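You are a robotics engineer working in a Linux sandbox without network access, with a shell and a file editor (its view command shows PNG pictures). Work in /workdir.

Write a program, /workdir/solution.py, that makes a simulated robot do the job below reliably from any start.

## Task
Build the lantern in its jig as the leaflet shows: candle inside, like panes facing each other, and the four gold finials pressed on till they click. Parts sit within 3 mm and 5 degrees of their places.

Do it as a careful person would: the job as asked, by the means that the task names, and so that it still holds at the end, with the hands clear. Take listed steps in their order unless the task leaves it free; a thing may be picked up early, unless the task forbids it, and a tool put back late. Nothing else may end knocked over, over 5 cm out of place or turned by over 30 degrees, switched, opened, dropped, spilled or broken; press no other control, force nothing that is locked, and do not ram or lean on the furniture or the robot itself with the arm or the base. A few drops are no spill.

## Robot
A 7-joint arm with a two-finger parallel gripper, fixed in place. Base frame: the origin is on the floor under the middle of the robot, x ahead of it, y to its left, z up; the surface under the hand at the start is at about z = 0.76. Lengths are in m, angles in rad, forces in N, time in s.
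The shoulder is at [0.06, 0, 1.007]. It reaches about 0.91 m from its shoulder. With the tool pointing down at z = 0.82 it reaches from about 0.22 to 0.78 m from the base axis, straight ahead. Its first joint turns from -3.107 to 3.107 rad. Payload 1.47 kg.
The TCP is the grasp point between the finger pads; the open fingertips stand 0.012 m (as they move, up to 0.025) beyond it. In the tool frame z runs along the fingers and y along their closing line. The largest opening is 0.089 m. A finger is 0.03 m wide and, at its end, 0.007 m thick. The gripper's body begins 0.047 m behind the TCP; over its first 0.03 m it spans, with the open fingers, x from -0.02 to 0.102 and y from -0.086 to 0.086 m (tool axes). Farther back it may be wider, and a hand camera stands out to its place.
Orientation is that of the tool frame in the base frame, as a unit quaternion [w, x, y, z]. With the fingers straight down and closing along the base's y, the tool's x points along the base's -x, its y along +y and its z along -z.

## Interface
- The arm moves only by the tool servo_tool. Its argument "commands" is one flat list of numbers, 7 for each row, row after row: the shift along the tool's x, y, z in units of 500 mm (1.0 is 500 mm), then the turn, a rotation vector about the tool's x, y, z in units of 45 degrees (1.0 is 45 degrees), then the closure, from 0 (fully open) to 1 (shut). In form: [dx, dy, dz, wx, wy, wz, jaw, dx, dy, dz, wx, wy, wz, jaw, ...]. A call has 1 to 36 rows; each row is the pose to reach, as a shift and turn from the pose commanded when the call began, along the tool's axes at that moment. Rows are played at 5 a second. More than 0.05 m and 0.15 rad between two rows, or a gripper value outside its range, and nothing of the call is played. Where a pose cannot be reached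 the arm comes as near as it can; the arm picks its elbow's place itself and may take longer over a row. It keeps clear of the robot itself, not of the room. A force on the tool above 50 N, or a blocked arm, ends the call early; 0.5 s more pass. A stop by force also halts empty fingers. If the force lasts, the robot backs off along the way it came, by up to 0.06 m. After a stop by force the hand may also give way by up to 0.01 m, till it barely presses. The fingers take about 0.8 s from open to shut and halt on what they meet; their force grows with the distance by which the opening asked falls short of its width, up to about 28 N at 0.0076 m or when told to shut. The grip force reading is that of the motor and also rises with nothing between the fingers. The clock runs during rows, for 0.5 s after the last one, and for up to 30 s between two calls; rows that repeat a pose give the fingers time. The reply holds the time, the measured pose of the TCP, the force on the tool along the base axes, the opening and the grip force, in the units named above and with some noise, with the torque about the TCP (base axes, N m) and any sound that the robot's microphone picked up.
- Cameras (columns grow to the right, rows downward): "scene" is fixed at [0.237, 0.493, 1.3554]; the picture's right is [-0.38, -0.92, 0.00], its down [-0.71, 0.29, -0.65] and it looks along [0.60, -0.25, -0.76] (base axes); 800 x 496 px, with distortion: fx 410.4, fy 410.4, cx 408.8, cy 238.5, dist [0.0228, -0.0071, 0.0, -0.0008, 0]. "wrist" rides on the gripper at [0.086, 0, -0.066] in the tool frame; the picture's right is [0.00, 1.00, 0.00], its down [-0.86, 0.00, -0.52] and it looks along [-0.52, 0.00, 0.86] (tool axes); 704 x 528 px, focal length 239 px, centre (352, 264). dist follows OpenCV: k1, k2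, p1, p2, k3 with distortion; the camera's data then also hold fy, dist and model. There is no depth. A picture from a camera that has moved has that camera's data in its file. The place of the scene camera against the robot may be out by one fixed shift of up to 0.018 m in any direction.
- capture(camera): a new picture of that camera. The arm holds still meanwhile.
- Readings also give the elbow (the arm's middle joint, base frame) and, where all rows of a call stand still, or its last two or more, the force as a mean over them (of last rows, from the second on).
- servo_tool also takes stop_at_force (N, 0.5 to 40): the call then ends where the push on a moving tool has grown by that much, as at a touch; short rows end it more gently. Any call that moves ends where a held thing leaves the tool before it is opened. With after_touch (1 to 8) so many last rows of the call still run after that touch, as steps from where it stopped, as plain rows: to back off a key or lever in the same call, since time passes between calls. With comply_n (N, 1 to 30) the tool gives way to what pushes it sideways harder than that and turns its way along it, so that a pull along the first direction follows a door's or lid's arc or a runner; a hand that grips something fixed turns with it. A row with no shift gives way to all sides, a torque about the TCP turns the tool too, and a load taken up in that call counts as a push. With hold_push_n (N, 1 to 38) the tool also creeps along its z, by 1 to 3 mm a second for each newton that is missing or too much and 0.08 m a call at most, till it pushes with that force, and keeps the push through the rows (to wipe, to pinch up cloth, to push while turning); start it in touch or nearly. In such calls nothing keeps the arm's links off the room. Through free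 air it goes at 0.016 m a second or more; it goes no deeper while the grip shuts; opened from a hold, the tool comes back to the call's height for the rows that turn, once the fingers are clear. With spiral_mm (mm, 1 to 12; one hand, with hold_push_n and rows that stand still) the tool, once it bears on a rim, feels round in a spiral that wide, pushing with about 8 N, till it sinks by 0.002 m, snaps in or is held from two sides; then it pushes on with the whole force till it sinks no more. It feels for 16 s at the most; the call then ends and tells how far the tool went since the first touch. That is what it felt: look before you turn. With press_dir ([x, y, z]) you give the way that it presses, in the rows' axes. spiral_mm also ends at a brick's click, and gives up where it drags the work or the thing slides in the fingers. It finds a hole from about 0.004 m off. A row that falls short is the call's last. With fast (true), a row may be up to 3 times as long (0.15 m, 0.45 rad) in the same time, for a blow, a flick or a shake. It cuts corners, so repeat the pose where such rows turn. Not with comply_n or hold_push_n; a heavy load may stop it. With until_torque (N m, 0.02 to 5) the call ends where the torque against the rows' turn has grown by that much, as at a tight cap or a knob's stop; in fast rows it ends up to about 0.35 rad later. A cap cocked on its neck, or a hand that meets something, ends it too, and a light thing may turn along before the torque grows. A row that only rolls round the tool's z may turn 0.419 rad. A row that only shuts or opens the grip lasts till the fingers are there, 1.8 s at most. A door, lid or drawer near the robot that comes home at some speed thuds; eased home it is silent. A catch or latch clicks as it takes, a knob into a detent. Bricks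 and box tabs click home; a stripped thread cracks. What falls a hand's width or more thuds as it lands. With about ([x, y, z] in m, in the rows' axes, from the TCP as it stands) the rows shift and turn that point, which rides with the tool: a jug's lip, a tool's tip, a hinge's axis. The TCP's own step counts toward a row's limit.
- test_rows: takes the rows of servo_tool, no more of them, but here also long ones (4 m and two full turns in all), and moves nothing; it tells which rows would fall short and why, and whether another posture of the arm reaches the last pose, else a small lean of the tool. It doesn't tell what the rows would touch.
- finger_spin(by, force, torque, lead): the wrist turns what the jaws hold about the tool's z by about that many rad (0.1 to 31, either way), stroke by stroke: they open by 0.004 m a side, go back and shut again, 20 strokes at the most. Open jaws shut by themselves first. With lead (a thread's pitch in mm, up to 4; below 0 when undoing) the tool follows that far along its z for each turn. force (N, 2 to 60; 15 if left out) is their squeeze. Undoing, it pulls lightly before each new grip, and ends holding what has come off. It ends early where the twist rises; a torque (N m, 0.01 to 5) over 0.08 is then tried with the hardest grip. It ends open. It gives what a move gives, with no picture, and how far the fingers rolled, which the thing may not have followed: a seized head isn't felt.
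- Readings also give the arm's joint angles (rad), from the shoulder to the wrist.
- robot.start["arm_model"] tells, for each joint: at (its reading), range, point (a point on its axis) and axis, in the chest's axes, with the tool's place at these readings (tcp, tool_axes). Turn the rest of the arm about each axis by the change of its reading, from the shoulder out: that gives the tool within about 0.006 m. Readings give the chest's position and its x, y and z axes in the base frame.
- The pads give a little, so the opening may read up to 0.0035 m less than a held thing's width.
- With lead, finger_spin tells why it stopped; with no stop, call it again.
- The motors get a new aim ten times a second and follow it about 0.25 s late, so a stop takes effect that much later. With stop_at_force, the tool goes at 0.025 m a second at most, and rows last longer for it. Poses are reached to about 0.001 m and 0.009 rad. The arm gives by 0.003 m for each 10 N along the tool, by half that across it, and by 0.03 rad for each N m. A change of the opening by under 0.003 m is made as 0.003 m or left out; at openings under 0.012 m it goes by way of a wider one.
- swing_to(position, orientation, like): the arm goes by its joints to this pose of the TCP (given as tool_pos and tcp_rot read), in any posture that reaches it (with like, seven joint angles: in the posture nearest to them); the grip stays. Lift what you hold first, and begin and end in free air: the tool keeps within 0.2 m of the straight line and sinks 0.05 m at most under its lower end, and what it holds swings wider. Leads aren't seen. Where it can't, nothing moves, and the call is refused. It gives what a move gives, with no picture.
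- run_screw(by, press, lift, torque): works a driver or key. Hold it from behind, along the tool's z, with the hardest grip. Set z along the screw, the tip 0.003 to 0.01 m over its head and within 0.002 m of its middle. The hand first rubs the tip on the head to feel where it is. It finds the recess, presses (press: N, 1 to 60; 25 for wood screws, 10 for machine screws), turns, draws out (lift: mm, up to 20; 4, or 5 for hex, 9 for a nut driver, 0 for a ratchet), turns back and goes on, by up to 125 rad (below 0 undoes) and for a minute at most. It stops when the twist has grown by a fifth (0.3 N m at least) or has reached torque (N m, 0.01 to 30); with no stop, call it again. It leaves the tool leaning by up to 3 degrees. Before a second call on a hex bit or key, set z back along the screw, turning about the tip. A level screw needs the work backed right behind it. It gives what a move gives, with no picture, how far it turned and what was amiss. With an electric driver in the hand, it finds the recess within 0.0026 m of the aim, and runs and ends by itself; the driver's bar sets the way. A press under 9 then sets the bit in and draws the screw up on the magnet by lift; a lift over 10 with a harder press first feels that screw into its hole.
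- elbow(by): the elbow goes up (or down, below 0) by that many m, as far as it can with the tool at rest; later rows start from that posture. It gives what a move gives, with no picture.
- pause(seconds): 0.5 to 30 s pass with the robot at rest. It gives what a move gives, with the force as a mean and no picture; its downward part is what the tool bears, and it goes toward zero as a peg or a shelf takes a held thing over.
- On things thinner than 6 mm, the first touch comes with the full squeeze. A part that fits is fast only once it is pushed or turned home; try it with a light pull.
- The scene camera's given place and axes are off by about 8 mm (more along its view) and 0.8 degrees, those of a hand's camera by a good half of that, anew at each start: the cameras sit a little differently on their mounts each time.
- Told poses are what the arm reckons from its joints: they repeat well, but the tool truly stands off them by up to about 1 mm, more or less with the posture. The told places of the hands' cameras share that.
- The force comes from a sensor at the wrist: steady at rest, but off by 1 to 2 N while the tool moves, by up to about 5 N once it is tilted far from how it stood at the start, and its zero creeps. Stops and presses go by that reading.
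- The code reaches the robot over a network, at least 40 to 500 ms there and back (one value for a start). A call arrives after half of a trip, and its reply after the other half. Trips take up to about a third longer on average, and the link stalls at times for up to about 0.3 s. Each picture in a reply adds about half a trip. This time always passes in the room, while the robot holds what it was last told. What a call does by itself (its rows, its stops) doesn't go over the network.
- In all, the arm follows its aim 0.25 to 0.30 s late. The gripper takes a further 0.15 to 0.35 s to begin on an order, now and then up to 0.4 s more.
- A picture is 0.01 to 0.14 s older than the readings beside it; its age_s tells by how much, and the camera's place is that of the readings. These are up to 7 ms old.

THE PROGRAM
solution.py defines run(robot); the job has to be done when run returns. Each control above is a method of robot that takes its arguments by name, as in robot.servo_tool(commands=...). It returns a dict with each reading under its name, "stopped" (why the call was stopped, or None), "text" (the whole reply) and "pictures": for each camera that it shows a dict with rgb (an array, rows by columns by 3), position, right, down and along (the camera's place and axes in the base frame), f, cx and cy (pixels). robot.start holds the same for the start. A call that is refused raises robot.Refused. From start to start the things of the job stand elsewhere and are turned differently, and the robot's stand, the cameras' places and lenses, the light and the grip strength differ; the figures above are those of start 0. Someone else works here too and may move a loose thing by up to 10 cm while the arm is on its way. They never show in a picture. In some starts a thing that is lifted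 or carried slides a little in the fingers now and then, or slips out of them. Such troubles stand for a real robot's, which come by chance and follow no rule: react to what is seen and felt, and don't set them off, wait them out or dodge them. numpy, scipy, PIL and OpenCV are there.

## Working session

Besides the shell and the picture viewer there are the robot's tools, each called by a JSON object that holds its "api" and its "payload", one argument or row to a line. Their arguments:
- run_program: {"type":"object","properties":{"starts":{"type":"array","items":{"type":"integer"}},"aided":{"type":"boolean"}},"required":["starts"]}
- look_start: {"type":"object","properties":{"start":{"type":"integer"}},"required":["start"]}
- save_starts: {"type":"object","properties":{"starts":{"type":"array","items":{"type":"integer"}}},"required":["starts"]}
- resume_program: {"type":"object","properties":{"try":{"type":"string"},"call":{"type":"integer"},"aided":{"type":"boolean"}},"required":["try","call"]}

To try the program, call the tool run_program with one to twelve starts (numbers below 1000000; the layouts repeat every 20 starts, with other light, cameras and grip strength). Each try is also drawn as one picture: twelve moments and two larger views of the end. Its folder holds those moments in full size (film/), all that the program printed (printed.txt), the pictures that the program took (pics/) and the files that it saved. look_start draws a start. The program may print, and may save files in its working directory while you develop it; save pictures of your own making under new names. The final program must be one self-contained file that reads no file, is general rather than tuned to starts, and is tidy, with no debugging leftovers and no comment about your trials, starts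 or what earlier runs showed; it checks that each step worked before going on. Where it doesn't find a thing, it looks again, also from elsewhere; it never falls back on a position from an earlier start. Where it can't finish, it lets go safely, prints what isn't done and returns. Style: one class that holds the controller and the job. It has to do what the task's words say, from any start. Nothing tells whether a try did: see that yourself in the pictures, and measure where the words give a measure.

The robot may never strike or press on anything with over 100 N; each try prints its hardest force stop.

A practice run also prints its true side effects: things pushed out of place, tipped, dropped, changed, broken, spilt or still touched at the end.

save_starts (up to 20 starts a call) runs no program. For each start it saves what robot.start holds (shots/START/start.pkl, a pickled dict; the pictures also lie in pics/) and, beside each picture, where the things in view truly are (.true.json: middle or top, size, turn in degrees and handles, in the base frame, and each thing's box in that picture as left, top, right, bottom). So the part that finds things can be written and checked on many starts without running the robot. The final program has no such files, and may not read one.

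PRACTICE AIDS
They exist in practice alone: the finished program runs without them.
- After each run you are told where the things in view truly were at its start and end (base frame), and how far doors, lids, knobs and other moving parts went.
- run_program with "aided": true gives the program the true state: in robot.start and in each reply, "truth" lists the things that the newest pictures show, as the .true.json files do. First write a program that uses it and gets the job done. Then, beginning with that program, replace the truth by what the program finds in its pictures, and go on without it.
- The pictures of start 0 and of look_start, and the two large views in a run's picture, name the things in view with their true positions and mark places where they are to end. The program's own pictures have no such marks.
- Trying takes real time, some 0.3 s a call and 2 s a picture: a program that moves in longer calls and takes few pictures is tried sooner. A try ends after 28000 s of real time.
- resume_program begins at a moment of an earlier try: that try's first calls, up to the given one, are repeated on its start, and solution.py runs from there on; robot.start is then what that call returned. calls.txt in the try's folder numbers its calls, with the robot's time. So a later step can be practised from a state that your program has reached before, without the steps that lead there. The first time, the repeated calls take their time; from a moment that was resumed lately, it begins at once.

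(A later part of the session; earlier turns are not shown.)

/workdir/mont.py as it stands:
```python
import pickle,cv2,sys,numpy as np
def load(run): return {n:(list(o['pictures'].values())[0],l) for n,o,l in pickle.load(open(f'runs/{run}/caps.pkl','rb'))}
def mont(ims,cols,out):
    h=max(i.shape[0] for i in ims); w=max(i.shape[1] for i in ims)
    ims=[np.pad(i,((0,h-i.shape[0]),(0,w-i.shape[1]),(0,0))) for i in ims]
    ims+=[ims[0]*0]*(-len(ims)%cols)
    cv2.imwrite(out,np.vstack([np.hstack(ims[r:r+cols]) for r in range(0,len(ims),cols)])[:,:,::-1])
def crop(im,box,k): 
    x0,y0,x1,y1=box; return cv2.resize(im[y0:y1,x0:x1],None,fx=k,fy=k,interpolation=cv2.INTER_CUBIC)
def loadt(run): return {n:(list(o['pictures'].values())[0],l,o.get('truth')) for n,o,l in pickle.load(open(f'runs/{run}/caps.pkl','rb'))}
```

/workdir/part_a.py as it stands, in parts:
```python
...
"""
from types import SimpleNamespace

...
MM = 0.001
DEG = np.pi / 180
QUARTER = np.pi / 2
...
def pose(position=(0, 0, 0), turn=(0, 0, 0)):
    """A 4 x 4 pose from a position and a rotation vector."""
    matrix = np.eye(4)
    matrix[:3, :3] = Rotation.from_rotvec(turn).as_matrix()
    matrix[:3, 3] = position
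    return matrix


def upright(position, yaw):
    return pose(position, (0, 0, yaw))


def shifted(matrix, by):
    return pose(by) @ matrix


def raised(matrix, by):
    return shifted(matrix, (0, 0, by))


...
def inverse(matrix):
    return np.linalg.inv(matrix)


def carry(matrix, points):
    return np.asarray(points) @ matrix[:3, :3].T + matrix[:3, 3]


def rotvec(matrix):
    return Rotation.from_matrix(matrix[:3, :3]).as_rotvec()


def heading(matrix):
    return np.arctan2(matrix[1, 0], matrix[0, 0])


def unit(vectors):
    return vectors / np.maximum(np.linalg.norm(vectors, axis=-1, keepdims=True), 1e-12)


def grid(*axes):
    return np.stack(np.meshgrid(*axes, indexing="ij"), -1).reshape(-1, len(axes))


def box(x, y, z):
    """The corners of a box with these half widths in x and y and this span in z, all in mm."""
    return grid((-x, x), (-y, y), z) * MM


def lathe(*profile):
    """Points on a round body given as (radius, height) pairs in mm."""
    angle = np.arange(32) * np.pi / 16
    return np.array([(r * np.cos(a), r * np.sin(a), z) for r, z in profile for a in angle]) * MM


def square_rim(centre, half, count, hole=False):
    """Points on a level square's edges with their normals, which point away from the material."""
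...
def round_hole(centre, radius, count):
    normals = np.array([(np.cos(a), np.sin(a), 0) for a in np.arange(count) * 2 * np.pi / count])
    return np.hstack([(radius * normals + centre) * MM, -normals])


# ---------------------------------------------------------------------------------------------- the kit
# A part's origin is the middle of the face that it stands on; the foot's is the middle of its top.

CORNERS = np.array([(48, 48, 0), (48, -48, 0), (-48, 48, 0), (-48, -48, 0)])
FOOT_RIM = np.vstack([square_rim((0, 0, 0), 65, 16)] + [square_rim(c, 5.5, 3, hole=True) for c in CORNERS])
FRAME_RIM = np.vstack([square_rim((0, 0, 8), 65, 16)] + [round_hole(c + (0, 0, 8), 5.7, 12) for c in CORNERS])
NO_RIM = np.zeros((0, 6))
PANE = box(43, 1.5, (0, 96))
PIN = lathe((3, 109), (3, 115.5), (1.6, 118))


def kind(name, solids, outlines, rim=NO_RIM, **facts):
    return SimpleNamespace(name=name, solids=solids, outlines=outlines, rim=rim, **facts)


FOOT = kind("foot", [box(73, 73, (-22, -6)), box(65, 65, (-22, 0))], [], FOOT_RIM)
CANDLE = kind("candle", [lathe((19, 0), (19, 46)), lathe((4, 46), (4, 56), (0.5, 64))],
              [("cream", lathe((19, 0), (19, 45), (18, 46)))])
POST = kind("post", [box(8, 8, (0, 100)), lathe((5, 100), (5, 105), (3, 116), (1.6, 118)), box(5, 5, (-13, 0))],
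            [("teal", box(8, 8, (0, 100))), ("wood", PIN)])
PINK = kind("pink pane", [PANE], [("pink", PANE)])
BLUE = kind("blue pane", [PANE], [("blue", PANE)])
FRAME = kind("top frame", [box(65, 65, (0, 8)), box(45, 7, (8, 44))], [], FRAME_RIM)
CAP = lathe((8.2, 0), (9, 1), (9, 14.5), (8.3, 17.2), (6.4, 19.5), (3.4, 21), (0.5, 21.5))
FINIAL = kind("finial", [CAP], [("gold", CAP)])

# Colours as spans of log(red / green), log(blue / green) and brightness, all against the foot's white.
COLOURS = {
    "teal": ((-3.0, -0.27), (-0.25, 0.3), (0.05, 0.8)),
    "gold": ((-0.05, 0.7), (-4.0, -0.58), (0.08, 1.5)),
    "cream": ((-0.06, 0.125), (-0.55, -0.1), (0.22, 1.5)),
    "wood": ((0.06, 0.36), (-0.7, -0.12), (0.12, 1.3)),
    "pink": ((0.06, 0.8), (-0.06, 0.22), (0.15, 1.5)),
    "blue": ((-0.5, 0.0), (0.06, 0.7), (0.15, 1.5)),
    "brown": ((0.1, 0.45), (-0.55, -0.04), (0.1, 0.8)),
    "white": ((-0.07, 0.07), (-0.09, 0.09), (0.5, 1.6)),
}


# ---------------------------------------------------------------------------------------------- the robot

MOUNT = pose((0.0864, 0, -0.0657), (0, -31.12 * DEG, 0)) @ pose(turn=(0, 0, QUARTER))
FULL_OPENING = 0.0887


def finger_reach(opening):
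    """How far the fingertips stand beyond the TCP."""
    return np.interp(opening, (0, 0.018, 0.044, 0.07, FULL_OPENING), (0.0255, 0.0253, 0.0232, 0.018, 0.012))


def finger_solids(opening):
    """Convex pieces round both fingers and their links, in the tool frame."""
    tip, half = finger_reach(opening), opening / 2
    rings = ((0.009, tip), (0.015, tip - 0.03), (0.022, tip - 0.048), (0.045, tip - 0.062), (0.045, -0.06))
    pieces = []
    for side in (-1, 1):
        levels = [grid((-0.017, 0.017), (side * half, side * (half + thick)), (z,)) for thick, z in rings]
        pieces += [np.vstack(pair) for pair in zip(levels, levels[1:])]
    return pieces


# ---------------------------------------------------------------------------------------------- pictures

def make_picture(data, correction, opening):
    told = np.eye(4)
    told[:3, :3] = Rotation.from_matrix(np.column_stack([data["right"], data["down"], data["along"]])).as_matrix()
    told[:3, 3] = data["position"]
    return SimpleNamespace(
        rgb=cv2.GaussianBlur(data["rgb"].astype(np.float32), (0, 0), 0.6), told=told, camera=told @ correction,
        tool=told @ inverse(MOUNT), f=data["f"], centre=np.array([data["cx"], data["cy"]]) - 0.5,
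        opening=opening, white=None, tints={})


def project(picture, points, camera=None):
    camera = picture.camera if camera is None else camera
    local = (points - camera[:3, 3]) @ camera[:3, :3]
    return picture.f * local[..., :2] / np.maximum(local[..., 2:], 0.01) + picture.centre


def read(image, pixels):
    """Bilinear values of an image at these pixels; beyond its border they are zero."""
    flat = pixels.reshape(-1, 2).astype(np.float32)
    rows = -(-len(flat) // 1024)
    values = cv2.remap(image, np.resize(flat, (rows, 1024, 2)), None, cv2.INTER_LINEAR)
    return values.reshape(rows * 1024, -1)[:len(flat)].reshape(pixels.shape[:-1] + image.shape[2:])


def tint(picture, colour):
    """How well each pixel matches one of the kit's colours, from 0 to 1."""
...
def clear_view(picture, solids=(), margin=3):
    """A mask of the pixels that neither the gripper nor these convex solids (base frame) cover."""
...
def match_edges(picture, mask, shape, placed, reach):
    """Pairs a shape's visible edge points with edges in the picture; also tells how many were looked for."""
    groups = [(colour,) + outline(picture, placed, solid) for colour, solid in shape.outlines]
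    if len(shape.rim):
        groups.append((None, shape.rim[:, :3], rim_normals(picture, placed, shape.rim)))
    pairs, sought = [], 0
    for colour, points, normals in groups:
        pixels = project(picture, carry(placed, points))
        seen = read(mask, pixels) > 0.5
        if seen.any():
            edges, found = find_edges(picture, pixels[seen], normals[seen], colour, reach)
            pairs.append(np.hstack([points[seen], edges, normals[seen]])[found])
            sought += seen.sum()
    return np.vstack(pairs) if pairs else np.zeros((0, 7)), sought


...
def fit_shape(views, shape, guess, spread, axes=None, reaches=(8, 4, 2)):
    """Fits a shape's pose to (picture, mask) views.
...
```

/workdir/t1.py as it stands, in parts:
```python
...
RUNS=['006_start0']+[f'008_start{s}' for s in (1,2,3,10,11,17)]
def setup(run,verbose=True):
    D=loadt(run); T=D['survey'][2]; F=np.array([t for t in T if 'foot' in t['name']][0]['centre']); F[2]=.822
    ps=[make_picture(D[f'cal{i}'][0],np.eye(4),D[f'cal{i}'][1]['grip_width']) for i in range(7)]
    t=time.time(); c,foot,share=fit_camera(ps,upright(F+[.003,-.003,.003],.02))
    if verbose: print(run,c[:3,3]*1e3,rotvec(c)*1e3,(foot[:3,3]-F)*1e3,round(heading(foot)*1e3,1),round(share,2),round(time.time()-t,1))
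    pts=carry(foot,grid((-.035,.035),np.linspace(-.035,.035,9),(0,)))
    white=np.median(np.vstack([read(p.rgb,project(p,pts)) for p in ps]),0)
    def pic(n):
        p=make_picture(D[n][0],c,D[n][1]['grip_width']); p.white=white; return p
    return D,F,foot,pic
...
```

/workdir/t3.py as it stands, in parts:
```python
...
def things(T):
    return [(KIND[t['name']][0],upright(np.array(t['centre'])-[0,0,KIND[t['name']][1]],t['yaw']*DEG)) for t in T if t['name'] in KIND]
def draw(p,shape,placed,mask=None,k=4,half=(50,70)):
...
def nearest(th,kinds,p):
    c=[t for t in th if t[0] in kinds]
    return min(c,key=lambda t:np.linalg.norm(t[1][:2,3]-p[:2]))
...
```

View /workdir/v/m.png

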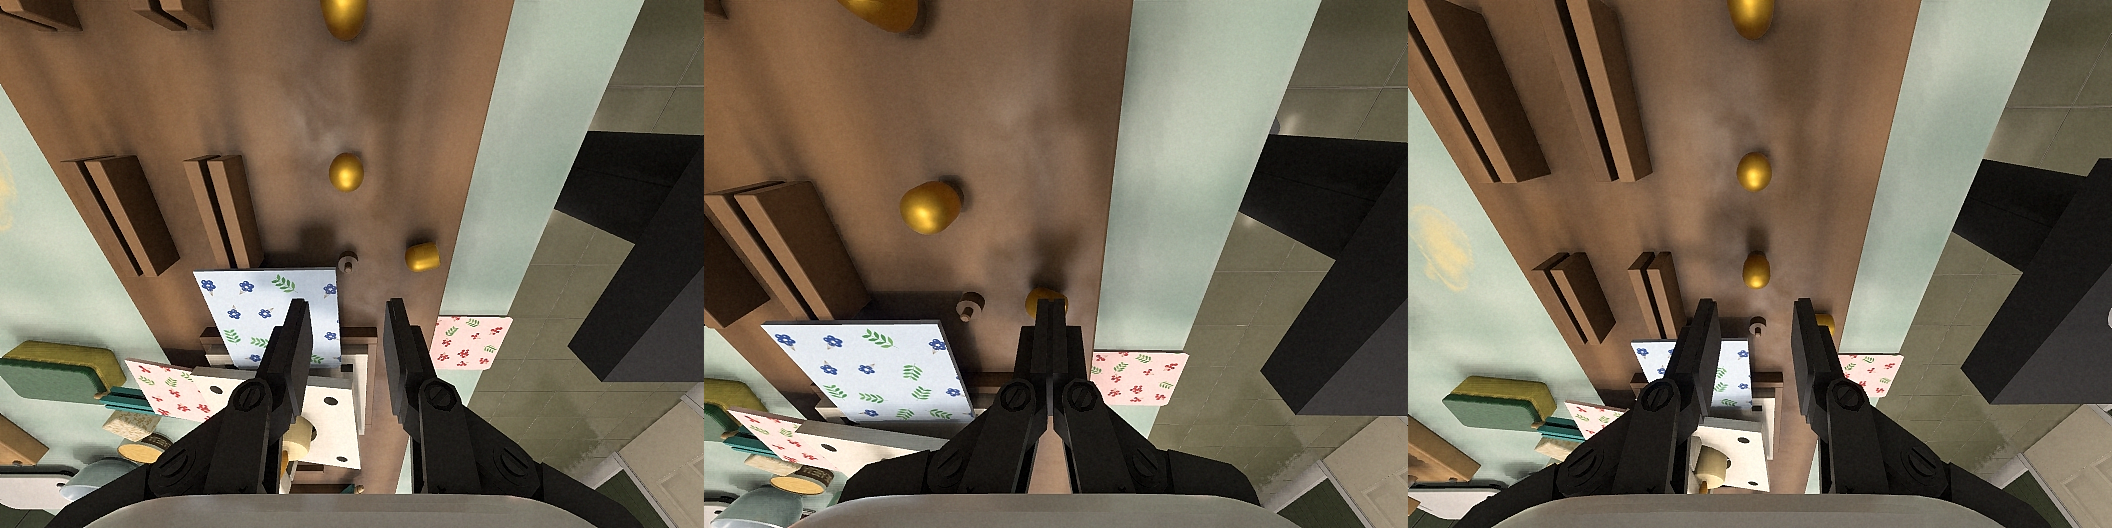

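```bash
cd /workdir; cp part_a.py part_a_old.py; python - <<'E'
s=open('part_a.py').read()
a=s.index("# ---------------------------------------------------------------------------------------------- the kit")
b=s.index("# Colours as spans")
s=s[:a]+'''# ---------------------------------------------------------------------------------------------- the kit
# A part's origin is the middle of the face that it stands on; the foot's is the middle of its top. The fingers
# close along a part's y.

CORNERS = np.array([(48, 48, 0), (48, -48, 0), (-48, 48, 0), (-48, -48, 0)])
FOOT_RIM = np.vstack([square_rim((0, 0, 0), 65, 16)] + [square_rim(c, 5.5, 3, hole=True) for c in CORNERS])
FRAME_RIM = np.vstack([square_rim((0, 0, 8), 65, 16)] + [round_hole(c + (0, 0, 8), 5.7, 12) for c in CORNERS])
WAX = lathe((19, 0), (19, 45), (18, 46))
SHAFT = box(8, 8, (0, 100))
PIN = lathe((3, 109), (3, 115.5), (1.6, 118))
SHEET = box(43, 1.5, (0, 96))
HANDLE = box(45, 7, (8, 44))
CAP = lathe((8.2, 0), (9, 1), (9, 14.5), (8.3, 17.2), (6.4, 19.5), (3.4, 21), (0.5, 21.5))
BOARD_LEVEL, TABLE_LEVEL = -22 * MM, -62 * MM


@dataclass(eq=False)
class Shape:
    """One kind of part: how it looks and how it is handled."""
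    name: str
    solids: list                # convex pieces that together hold the part
    outlines: tuple = ()        # (colour, convex piece) pairs whose outline shows in pictures
    rim: np.ndarray = None      # level edges of a white plate
    probes: np.ndarray = None   # points that show the first outline's colour from every side
    turns: int = 4              # in how many turns about the upright it fits its place
    rest: float = 0.0           # the level at which it waits, from the foot's top
    grip: float = 0.0           # the height of the TCP over its origin
    width: float = 0.0          # its width between the fingers
    entry: float = 0.0          # how far above its place it begins to engage
    aside: float = 0.0          # how far from the side it has to be seen


ROUND = 12
FOOT = Shape("foot", [box(73, 73, (-22, -6)), box(65, 65, (-22, 0))], rim=FOOT_RIM)
CANDLE = Shape("candle", [WAX, lathe((4, 46), (4, 56), (0.5, 64))], [("cream", WAX)],
               probes=grid((-11, 11), (-11, 11), (24, 44)) * MM, turns=ROUND,
               rest=BOARD_LEVEL, grip=42 * MM, width=38 * MM, entry=6 * MM)
POST = Shape("post", [SHAFT, lathe((5, 100), (5, 105), (3, 116), (1.6, 118)), box(5, 5, (-13, 0))],
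             [("teal", SHAFT), ("wood", PIN)], probes=grid((-4, 4), (-4, 4), (5, 35, 65, 90)) * MM,
             rest=-8 * MM, grip=86 * MM, width=16 * MM, entry=13 * MM)
PINK, BLUE = (Shape(colour + " pane", [SHEET], [(colour, SHEET)],
                    probes=grid((-39, -13, 13, 39), (0,), (32, 52, 72, 90)) * MM, turns=2,
                    rest=BOARD_LEVEL, grip=95 * MM, width=3 * MM, entry=105 * MM, aside=60 * MM)
              for colour in ("pink", "blue"))
FRAME = Shape("top frame", [box(65, 65, (0, 8)), HANDLE], rim=FRAME_RIM, turns=2,
              rest=-14 * MM, grip=50 * MM, width=14 * MM, entry=18 * MM)
FINIAL = Shape("finial", [CAP], [("gold", CAP)], probes=grid((-4, 4), (-4, 4), (9, 16)) * MM, turns=ROUND,
               rest=-14 * MM, grip=30 * MM, width=18 * MM, entry=10 * MM)

# The leaflet's steps: each part with its place on the foot, whose x points away from the robot.
STEPS = ([(CANDLE, upright((0, 0, -6 * MM), 0))]
         + [(POST, upright(corner * MM, 0)) for corner in CORNERS]
         + [(PINK, upright((48 * MM, 0, 0), QUARTER)), (BLUE, upright((0, 48 * MM, 0), 0)),
            (BLUE, upright((0, -48 * MM, 0), 0)), (PINK, upright((-48 * MM, 0, 0), QUARTER))]
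         + [(FRAME, upright((0, 0, 100 * MM), QUARTER))]
         + [(FINIAL, upright((corner + (0, 0, 108)) * MM, 0)) for corner in CORNERS])

'''+s[b:]
s=s.replace("from types import SimpleNamespace","from dataclasses import dataclass\nfrom types import SimpleNamespace")
s=s.replace("    if len(shape.rim):","    if shape.rim is not None:")
s=s.replace('''    "brown": ((0.1, 0.45), (-0.55, -0.04), (0.1, 0.8)),
    "white": ((-0.07, 0.07), (-0.09, 0.09), (0.5, 1.6)),
''','')
s=s.replace('''FULL_OPENING = 0.0887

''','''FULL_OPENING = 0.0887
SHOULDER = np.array([0.06, 0, 1.007])
FULL_STRETCH = 0.63


def hand(position, yaw, lean=0.0):
    """A tool pose with the fingers down, the camera toward yaw and the fingers leant toward the camera's side."""
    return upright(position, yaw) @ pose(turn=(0, -lean, 0)) @ pose(turn=(np.pi, 0, 0))


def told_pose(reading):
    w, x, y, z = reading["tcp_rot"]
    return pose(reading["tool_pos"], Rotation.from_quat((x, y, z, w)).as_rotvec())


def stretch(tool):
    """How far the wrist has to be from the shoulder for this tool pose."""
    offset = carry(tool, (0, 0, -0.247)) - SHOULDER
    along = offset @ tool[:3, 2]
    return np.hypot(np.linalg.norm(np.cross(offset, tool[:3, 2])) - 0.076, along)


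def straight_path(start, goal, step):
    """Poses on the way to the goal; the turn about the upright never passes through the wrist's limit."""
    swing = heading(goal) - heading(start)
    tilt = rotvec(inverse(start) @ upright((0, 0, 0), -swing) @ goal)
    shift = goal[:3, 3] - start[:3, 3]
    count = int(max(np.linalg.norm(shift) / step, (abs(swing) + np.linalg.norm(tilt)) / 0.13)) + 1
    path = []
    for share in np.arange(1, count + 1) / count:
        path.append(upright((0, 0, 0), share * swing) @ start @ pose(turn=share * tilt))
        path[-1][:3, 3] = start[:3, 3] + share * shift
    return path


def hand_points(opening):
    """Points that fill the fingers, their links, the gripper's body and its camera, in the tool frame."""
    half = opening / 2 / MM
    blocks = (((-15, 15), half + 12, (-12, 25)), ((-17, 17), half + 22, (-25, -5)), ((-17, 17), half + 45, (-47, -25)),
              ((-20, 110), 55, (-77, -47)), ((-75, 110), 55, (-130, -77)))
    return np.vstack([grid(np.linspace(*x, 12), np.linspace(-y, y, 12), np.linspace(*z, 4)) for x, y, z in blocks]) * MM


def clearance(points, parts):
    """The least distance from these points to the boxes round the parts."""
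    gaps = [1.0]
    for part in parts:
        local = carry(inverse(part.pose), points)
        for solid in part.shape.solids:
            outside = np.maximum(np.maximum(solid.min(0) - local, local - solid.max(0)), 0)
            gaps.append(np.linalg.norm(outside, axis=1).min())
    return min(gaps)

''')
s=s.replace("def make_picture(data, correction, opening):","def make_picture(data, correction, opening, white):").replace("white=None, tints","white=white, tints")
s+='''

def find_plate(picture, z, bore):
    """The likeliest pose of a white plate with four corner holes and a middle hole of radius bore, and its score."""
    xs, ys = np.arange(0.1, 0.9, 2 * MM), np.arange(-0.7, 0.7, 2 * MM)
    plan = read(picture.rgb.mean(2), project(picture, grid(xs, ys, (z,)))).reshape(len(xs), len(ys))
    span = np.arange(-52, 53) * 2.0
    best = 0.0, np.eye(4)
    for yaw in np.arange(-45, 45, 3) * DEG:
        local = np.abs(carry(upright((0, 0, 0), -yaw), grid(span, span, (0,)))[:, :2]).reshape(len(span), -1, 2)
        white = (local.max(2) < 65) & (np.abs(local - 48).max(2) > 5.5) & (np.linalg.norm(local, axis=2) >= bore)
        weights = (local.max(2) < 72) / (local.max(2) < 72).sum()
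        pattern = white - (weights * white).sum()
        pattern /= np.sqrt((weights * pattern ** 2).sum())
        variance = cv2.filter2D(plan ** 2, -1, weights) - cv2.filter2D(plan, -1, weights) ** 2
        scores = cv2.filter2D(plan, -1, weights * pattern) / np.sqrt(np.maximum(variance, 100))
        row, column = np.unravel_index(scores.argmax(), scores.shape)
        if scores[row, column] > best[0]:
            best = scores[row, column], upright((xs[row], ys[column], z), yaw)
    return best


def along_handle(pictures, frame):
    """The frame's pose, turned so that its x runs along the handle, which shows white across the middle hole."""
    def contrast(placed):
        hole = carry(placed, lathe(*[(radius, 8) for radius in range(6, 30, 3)]))
        total = 0.0
        for picture in pictures:
            pixels = project(picture, hole)
            hidden = 1 - read(clear_view(picture, [carry(placed, HANDLE)], margin=0), pixels)
            total += np.cov(hidden, read(picture.rgb.mean(2), pixels))[0, 1]
        return total

    return max((frame, frame @ upright((0, 0, 0), QUARTER)), key=contrast)


def colour_peaks(views, shape, foot, level):
    """Poses on and round the board at which a shape standing at this level would show its colour best."""
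    places = grid(np.arange(-0.225, 0.226, 3 * MM), np.arange(-0.5, 0.501, 3 * MM), (level,))
    places = carry(foot, places[np.abs(places[:, :2]).max(1) > 0.075])
    matches = [tint(picture, shape.outlines[0][0]) * mask for picture, mask in views]
    peaks = []
    for yaw in heading(foot) + np.array((0, QUARTER) if shape.turns == 2 else (0,)):
        probes = carry(upright((0, 0, 0), yaw), shape.probes)
        scores = [np.mean([read(match, project(picture, places + probe)) for probe in probes], 0)
                  for (picture, _), match in zip(views, matches)]
        scores = np.sort(scores, 0)[-3:].mean(0)
        for _ in range(8):
            best = scores.argmax()
            if scores[best] < 0.35:
                break
            peaks.append(upright(places[best], yaw))
            scores[np.linalg.norm(places - places[best], axis=1) < 0.03] = 0
    return peaks


def standing_spread(shape, shift):
    """The spread for fitting a part that stands upright at a known level."""
    return shift, shift, 0, 0, 0, 0 if shape.turns == ROUND else shift / 0.06


def find_parts(pictures, shape, foot, level):
    """Poses of the parts of this shape that stand at this level, the surest first."""
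    views = [(picture, clear_view(picture)) for picture in pictures]
    if shape is FRAME:
        plates = [find_plate(picture, foot[2, 3] + level + 8 * MM, 31) for picture in pictures]
        guesses = [raised(plate, -8 * MM) for score, plate in plates if score > 0.5 and apart(plate, foot) > 0.1]
    else:
        guesses = colour_peaks(views, shape, foot, level)
    fits = [fit_shape(views, shape, guess, standing_spread(shape, 6 * MM), reaches=(6, 3, 2)) for guess in guesses]
    found = []
    for fit in sorted(fits, key=lambda fit: -fit.share):
        if fit.share > 0.4 and all(apart(fit.pose, other) > 0.03 for other in found):
            found.append(along_handle(pictures, fit.pose) if shape is FRAME else fit.pose)
    return found
'''
s=s.replace('''def unit(vectors):''','''def apart(first, second):
    return np.linalg.norm(first[:3, 3] - second[:3, 3])


def unit(vectors):''')
open('part_a.py','w').write(s)
for f in ('t1.py',):
    t=open(f).read().replace("['grip_width']) for i","['grip_width'],None) for i").replace("D[n][1]['grip_width']); p.white=white","D[n][1]['grip_width'],white)")
    open(f,'w').write(t)
E
cat > t6.py <<'E'
from t3 import *
import part_a
for run in RUNS:
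    D,F,foot,pic=setup(run)
    t=time.time(); p0=make_picture(D['survey'][0],np.eye(4),.0887,None); sc,P=find_plate(p0,.822,0); print(' foot',round(sc,2),(P[:3,3]-F)*1e3,heading(P),time.time()-t)
    ps=[pic(n) for n in ('survey','left','right','cal1')]; th=things(D['survey'][2])
    for k in (CANDLE,POST,PINK,BLUE,FRAME,FINIAL):
        t=time.time(); R=find_parts(ps,k,foot,k.rest); o=[]
        for r in R:
            _,P=nearest(th,[k],r[:3,3]); sh=fit_shape([(p,clear_view(p)) for p in ps],k,r,standing_spread(k,.001),reaches=(2,)).share
            o.append(f"{np.round((r[:2,3]-P[:2,3])*1e3,1)} {heading(r)/DEG:.0f} s{sh:.2f}")
        print('  ',k.name,round(time.time()-t,1),' | '.join(o))
E
python t6.py
```

```text
006_start0 [ 0.91 -2.39 -0.1 ] [ 5.16 -2.47 -2.31] [ 0.37 -0.26 -1.25] -1.9 1.0 0.1
 foot 0.91 [-4.  0.  0.] 0.0 0.6912198066711426
   candle 0.3 
   post 0.4 [ 0.8 -0. ] -0 s0.72 | [0.5 0.3] -0 s0.71 | [ 0.7 -0.1] 2 s0.68 | [ 0.8 -0.4] -1 s0.59
   pink pane 0.5 [-0.2 -0.4] 90 s0.69 | [-1.5 -5. ] 92 s0.48
   blue pane 0.7 [-0.9 -2.1] 90 s0.83 | [ 0.1 -0.2] 90 s0.62
   top frame 2.8 [0.7 0. ] 90 s0.99
   finial 0.2 [-0.1 -0.5] -0 s0.73 | [-0.4 -0. ] -0 s0.67 | [0.7 0.5] -0 s0.61 | [1.1 0.9] -0 s0.53
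008_start1 [ 2.69 -1.39  4.84] [ 3.13  0.52 -3.26] [ 0.37 -0.25 -1.75] 0.7 1.0 0.1
 foot 0.85 [0. 4. 0.] 0.0 0.6373250484466553
   candle 0.3 
   post 0.4 [ 0.3 -0. ] 1 s0.70 | [0.3 0. ] 0 s0.64 | [0.3 0.4] 0 s0.64 | [0.4 0.1] 3 s0.48
   pink pane 0.4 [0.3 0.2] 90 s0.68 | [2.5 4.5] 91 s0.51
   blue pane 0.5 [ 0.2 -0.7] 90 s0.88 | [0.3 0.3] 90 s0.58
   top frame 2.6 [0.4 0.1] 90 s0.98
   finial 0.2 [ 0.6 -0.5] 0 s0.66 | [ 0.9 -0. ] 0 s0.62 | [2.1 1.6] 0 s0.47 | [2.  1.5] 0 s0.46
008_start2 [ 1.44 -4.02  6.15] [10.16  2.07 -0.98] [ 0.63  0.15 -1.09] 0.5 1.0 0.1
 foot 0.87 [-4.  0.  0.] 0.0 0.6271548271179199
   candle 0.3 [0.7 0.5] 0 s0.70
   post 0.4 [0.3 0.6] 1 s0.71 | [0.4 0.8] 1 s0.66 | [0.3 0.7] -0 s0.64 | [0.5 0.6] 1 s0.58
   pink pane 0.4 [-0.2  1. ] 91 s0.75
   blue pane 0.6 [0.3 0.4] 90 s0.65
   top frame 2.7 [0.6 0.5] 90 s0.99
   finial 0.2 [ 0.7 -0.4] 0 s0.71 | [ 0.7 -0.1] 0 s0.63 | [0.6 0.5] 0 s0.55 | [0.8 0.9] 0 s0.55
008_start3 [0.89 5.83 6.44] [-5.    0.51  3.46] [-0.27 -0.21 -1.22] 1.0 1.0 0.1
 foot 0.89 [10.  0.  0.] 0.0 0.6739215850830078
   candle 0.3 [-0.1 -0.5] 0 s0.64
   post 0.4 [-0.4 -0.2] 2 s0.69 | [-0.4  0.1] -1 s0.67 | [-0.6  0.1] -1 s0.67 | [ 0.1 -0.7] 4 s0.55
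   pink pane 0.4 [-1.  -2.3] 91 s0.70 | [ -2.  -11.8] 92 s0.57
   blue pane 0.6 [-0.1 -0.5] 90 s0.91 | [-0.4 -0.2] 90 s0.60
   top frame 2.8 [-0.2 -0.3] 90 s0.99
   finial 0.2 [-0.1 -0.8] 0 s0.74 | [1.2 1. ] 0 s0.67 | [ 0.4 -0.3] 0 s0.59 | [1.3 1.2] 0 s0.56
008_start10 [ 3.19 -1.7   4.1 ] [ 0.46 -7.56  8.39] [ 0.39  0.18 -1.99] -1.9 1.0 0.1
 foot 0.94 [0. 4. 0.] 0.0 0.6843700408935547
   candle 0.3 
   post 0.4 [0.9 0.5] 1 s0.69 | [0.9 1. ] -3 s0.69 | [0.9 0.5] -1 s0.65 | [ 0.9 -0.2] 3 s0.56
   pink pane 0.3 [ 0.4 -0.3] 90 s0.49
   blue pane 0.3 [ 0.6 -0.1] 90 s0.58
   top frame 2.8 [0.8 0.6] 90 s0.91
   finial 0.2 [-0. -0.] -0 s0.84 | [0.4 0.2] -0 s0.79 | [-0.3 -0.1] -0 s0.72 | [0.4 0.5] -0 s0.75
008_start11 [-2.89  0.42 -3.85] [-9.81 -5.79  8.76] [-0.   -0.28 -1.03] -0.9 1.0 0.1
 foot 0.92 [ 4. -2.  0.] 0.0 0.6781420707702637
   candle 0.3 
   post 0.4 [ 0.4 -0.1] 1 s0.69 | [ 0.3 -0.1] 1 s0.65 | [0.3 0.1] 0 s0.62 | [ 0.3 -0.4] 1 s0.56
   pink pane 0.4 [-0.6  0.1] 91 s0.65
   blue pane 0.6 [-0.8 -0.9] 90 s0.62 | [-0.3 -0.7] 90 s0.52 | [-0.2 47. ] 90 s0.40
   top frame 2.7 [ 0.3 -0. ] 90 s1.00
   finial 0.2 [-0.1 -0.5] -0 s0.62 | [-0.1 -0.7] -0 s0.60 | [-0.3  0.3] -0 s0.50 | [0.2 0.1] -0 s0.52
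008_start17 [ 0.05 -1.85  3.21] [-3.65 -4.23 -0.09] [ 0.29  0.42 -1.21] -0.1 1.0 0.1
 foot 0.92 [ 2. -2.  0.] 0.0 0.6530938148498535
   candle 0.3 [0.4 0.5] -0 s0.64
   post 0.4 [0.  0.5] 0 s0.71 | [-0.   0.8] -0 s0.66 | [-0.   0.9] 1 s0.66 | [0.1 0.5] -1 s0.62
   pink pane 0.4 [0.  0.5] 90 s0.66 | [-0.4 -1.1] 90 s0.61
   blue pane 0.6 [-0.1 -0.1] 90 s0.60
   top frame 2.6 [0.2 0.5] 90 s0.98
   finial 0.2 [ 0.1 -0.3] -0 s0.73 | [ 0.1 -0.3] -0 s0.67 | [1.1 1.6] -0 s0.60 | [1.  0.9] -0 s0.54
```

```bash
cd /workdir; cat > t7.py <<'E'
from t3 import *
ims=[]
for run in RUNS:
    D,F,foot,pic=setup(run,False); th=things(D['survey'][2]); _,P=nearest(th,[CANDLE],F); P=shifted(P,foot[:3,3]-F)
    for n in ('survey','left','right','cal1','candle_look'):
        p=pic(n); rgb=(cv2.GaussianBlur(p.rgb,(0,0),.6)+2)/p.white
        px=project(p,carry(P,CANDLE.probes)); v=read(rgb.astype(np.float32),px)
        if n in('survey','left','candle_look'): print(run,n,np.percentile(np.log(v[:,0]/v[:,1]),(10,50,90)),np.percentile(np.log(v[:,2]/v[:,1]),(10,50,90)),np.percentile(v.mean(1),(10,50,90)),read(tint(p,'cream'),px).mean().round(2))
        if n in('survey','left'): ims.append(draw(p,CANDLE,P,half=(30,30),k=5))
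    views=[(pic(n),clear_view(pic(n))) for n in ('survey','left','right','cal1')]
    print([np.round((q[:2,3]-P[:2,3])*1e3) for q in colour_peaks(views,CANDLE,foot,CANDLE.rest)])
mont(ims,6,'v/m.png')
E
python t7.py
```

```text
006_start0 survey [0.05 0.09 0.13] [-0.33 -0.24 -0.18] [0.57 0.78 1.  ] 0.82Traceback (most recent call last):
  File "/workdir/t7.py", line 9, in <module>
    if n in('survey','left'): ims.append(draw(p,CANDLE,P,half=(30,30),k=5))
                                         ~~~~^^^^^^^^^^^^^^^^^^^^^^^^^^^^^
  File "/workdir/t3.py", line 15, in draw
    for q in project(p,carry(placed,shape.rim[:,:3])): cv2.circle(im,f(q),1,(255,0,0),-1)
                                    ~~~~~~~~~^^^^^^
TypeError: 'NoneType' object is not subscriptable
```

View /workdir/v/m.png

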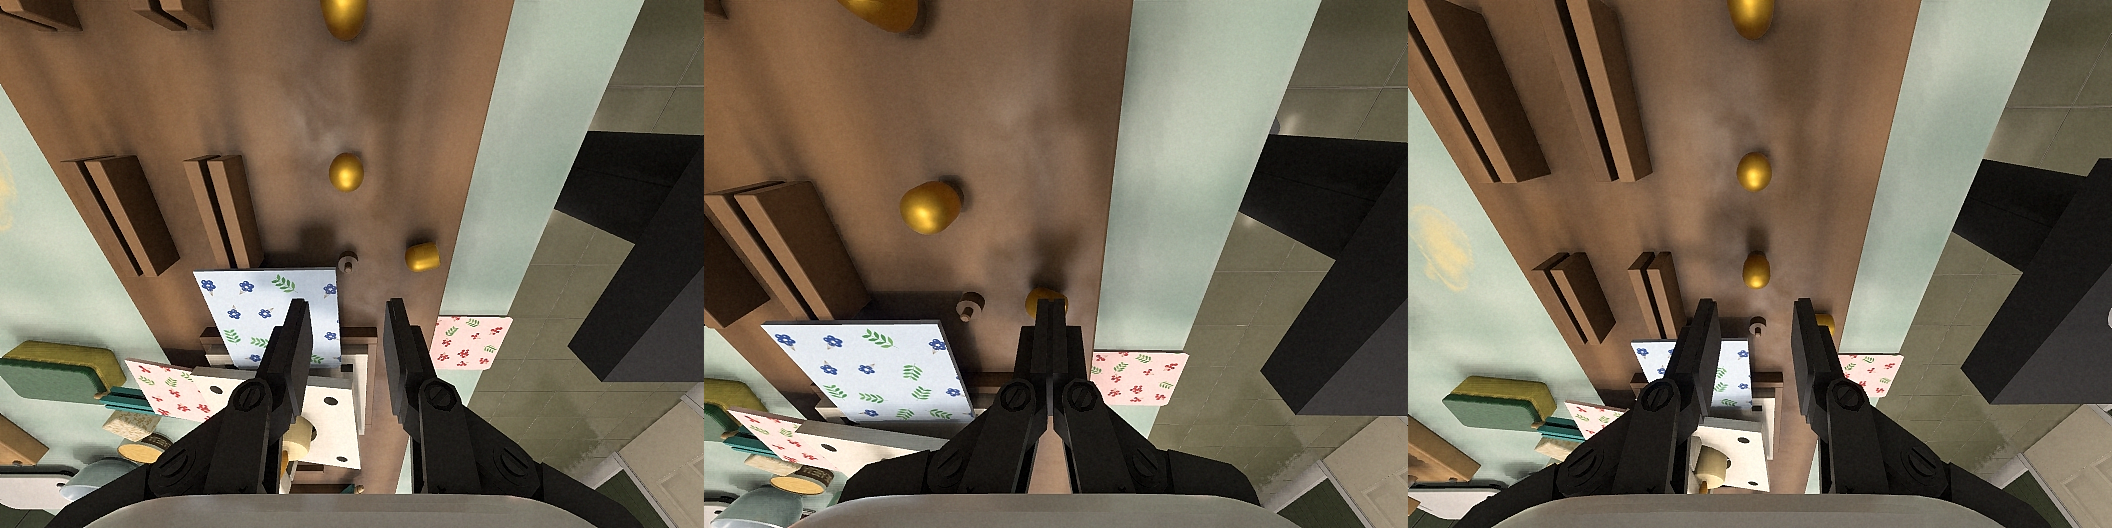

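```bash
cd /workdir; sed -i 's/    for q in project(p,carry(placed,shape.rim\[:,:3\])): cv2/    for q in (project(p,carry(placed,shape.rim[:,:3])) if shape.rim is not None else []): cv2/' t3.py; python t7.py
```

```text
006_start0 survey [0.05 0.09 0.13] [-0.33 -0.24 -0.18] [0.57 0.78 1.  ] 0.82
006_start0 left [0.06 0.06 0.09] [-0.27 -0.21 -0.2 ] [0.63 0.92 0.94] 0.99
006_start0 candle_look [0.07 0.08 0.1 ] [-0.28 -0.26 -0.26] [0.56 0.63 0.73] 0.97
[array([-150.,  -39.]), array([-149.,  141.]), array([-149.,  204.]), array([-129.,   66.]), array([-122.,  183.]), array([-120.,  -36.]), array([-110.,  213.]), array([-110.,  321.])]
008_start1 survey [0.07 0.08 0.13] [-0.3  -0.24 -0.18] [0.58 0.88 0.98] 0.79
008_start1 left [0.07 0.07 0.1 ] [-0.26 -0.2  -0.19] [0.73 0.99 1.02] 0.98
008_start1 candle_look [0.07 0.08 0.1 ] [-0.27 -0.26 -0.24] [0.54 0.62 0.71] 0.98
[array([-147.,   54.]), array([-111.,  207.]), array([-144.,   -9.]), array([-123.,   75.]), array([-117.,   30.]), array([-120.,  -75.]), array([-150.,  222.]), array([-123.,  123.])]
008_start2 survey [0.05 0.06 0.11] [-0.28 -0.2  -0.19] [0.61 0.8  0.86] 0.92
008_start2 left [0.04 0.05 0.08] [-0.26 -0.2  -0.18] [0.7  1.01 1.01] 1.0
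008_start2 candle_look [0.07 0.08 0.1 ] [-0.29 -0.28 -0.26] [0.46 0.52 0.65] 0.99
[array([-150.,  210.]), array([-135.,  180.]), array([-123.,  225.]), array([-147.,  138.]), array([-117.,   84.]), array([-117.,  156.]), array([-0.,  3.]), array([-117.,  114.])]
008_start3 survey [0.05 0.08 0.12] [-0.33 -0.25 -0.18] [0.55 0.83 1.  ] 0.88
008_start3 left [0.05 0.05 0.1 ] [-0.28 -0.2  -0.19] [0.76 1.11 1.12] 0.97
008_start3 candle_look [0.07 0.08 0.09] [-0.28 -0.25 -0.24] [0.53 0.58 0.68] 0.99
[array([-129.,  213.]), array([-111.,   15.]), array([-111.,  183.]), array([-141.,   12.]), array([-150.,   63.]), array([-114.,   57.]), array([ 3., -0.]), array([-111.,  135.])]
008_start10 survey [-0.    0.01  0.11] [-0.3  -0.15 -0.12] [0.56 0.99 1.05] 0.84
008_start10 left [0.04 0.05 0.09] [-0.25 -0.19 -0.18] [0.67 0.97 0.99] 1.0
008_start10 candle_look [0.07 0.07 0.09] [-0.29 -0.25 -0.24] [0.56 0.62 0.69] 0.97
[array([-147.,   33.]), array([-141.,  -84.]), array([-129.,  -15.]), array([-150.,  -48.]), array([-146.,   99.]), array([-141.,   63.]), array([-131.,  225.]), array([-146.,  129.])]
008_start11 survey [0.07 0.07 0.16] [-0.37 -0.21 -0.19] [0.48 0.78 0.89] 0.81
008_start11 left [0.05 0.06 0.09] [-0.27 -0.2  -0.18] [0.62 0.92 0.95] 0.99
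008_start11 candle_look [0.08 0.09 0.1 ] [-0.28 -0.26 -0.25] [0.51 0.59 0.67] 0.96
[array([-147.,  162.]), array([-135.,   48.]), array([-120.,  324.]), array([-120.,  183.]), array([-150.,  132.]), array([-150.,  198.]), array([-111.,  144.]), array([-129.,  105.])]
008_start17 survey [0.07 0.08 0.1 ] [-0.27 -0.21 -0.19] [0.57 0.79 0.83] 0.93
008_start17 left [0.05 0.06 0.09] [-0.26 -0.19 -0.19] [0.66 0.95 0.98] 1.0
008_start17 candle_look [0.08 0.09 0.1 ] [-0.29 -0.27 -0.26] [0.48 0.55 0.68] 0.95
[array([-123.,  213.]), array([-111.,  321.]), array([-105.,  153.]), array([-105.,  183.]), array([0., 0.]), array([-108.,  114.]), array([-150.,  126.]), array([-141.,  162.])]
```

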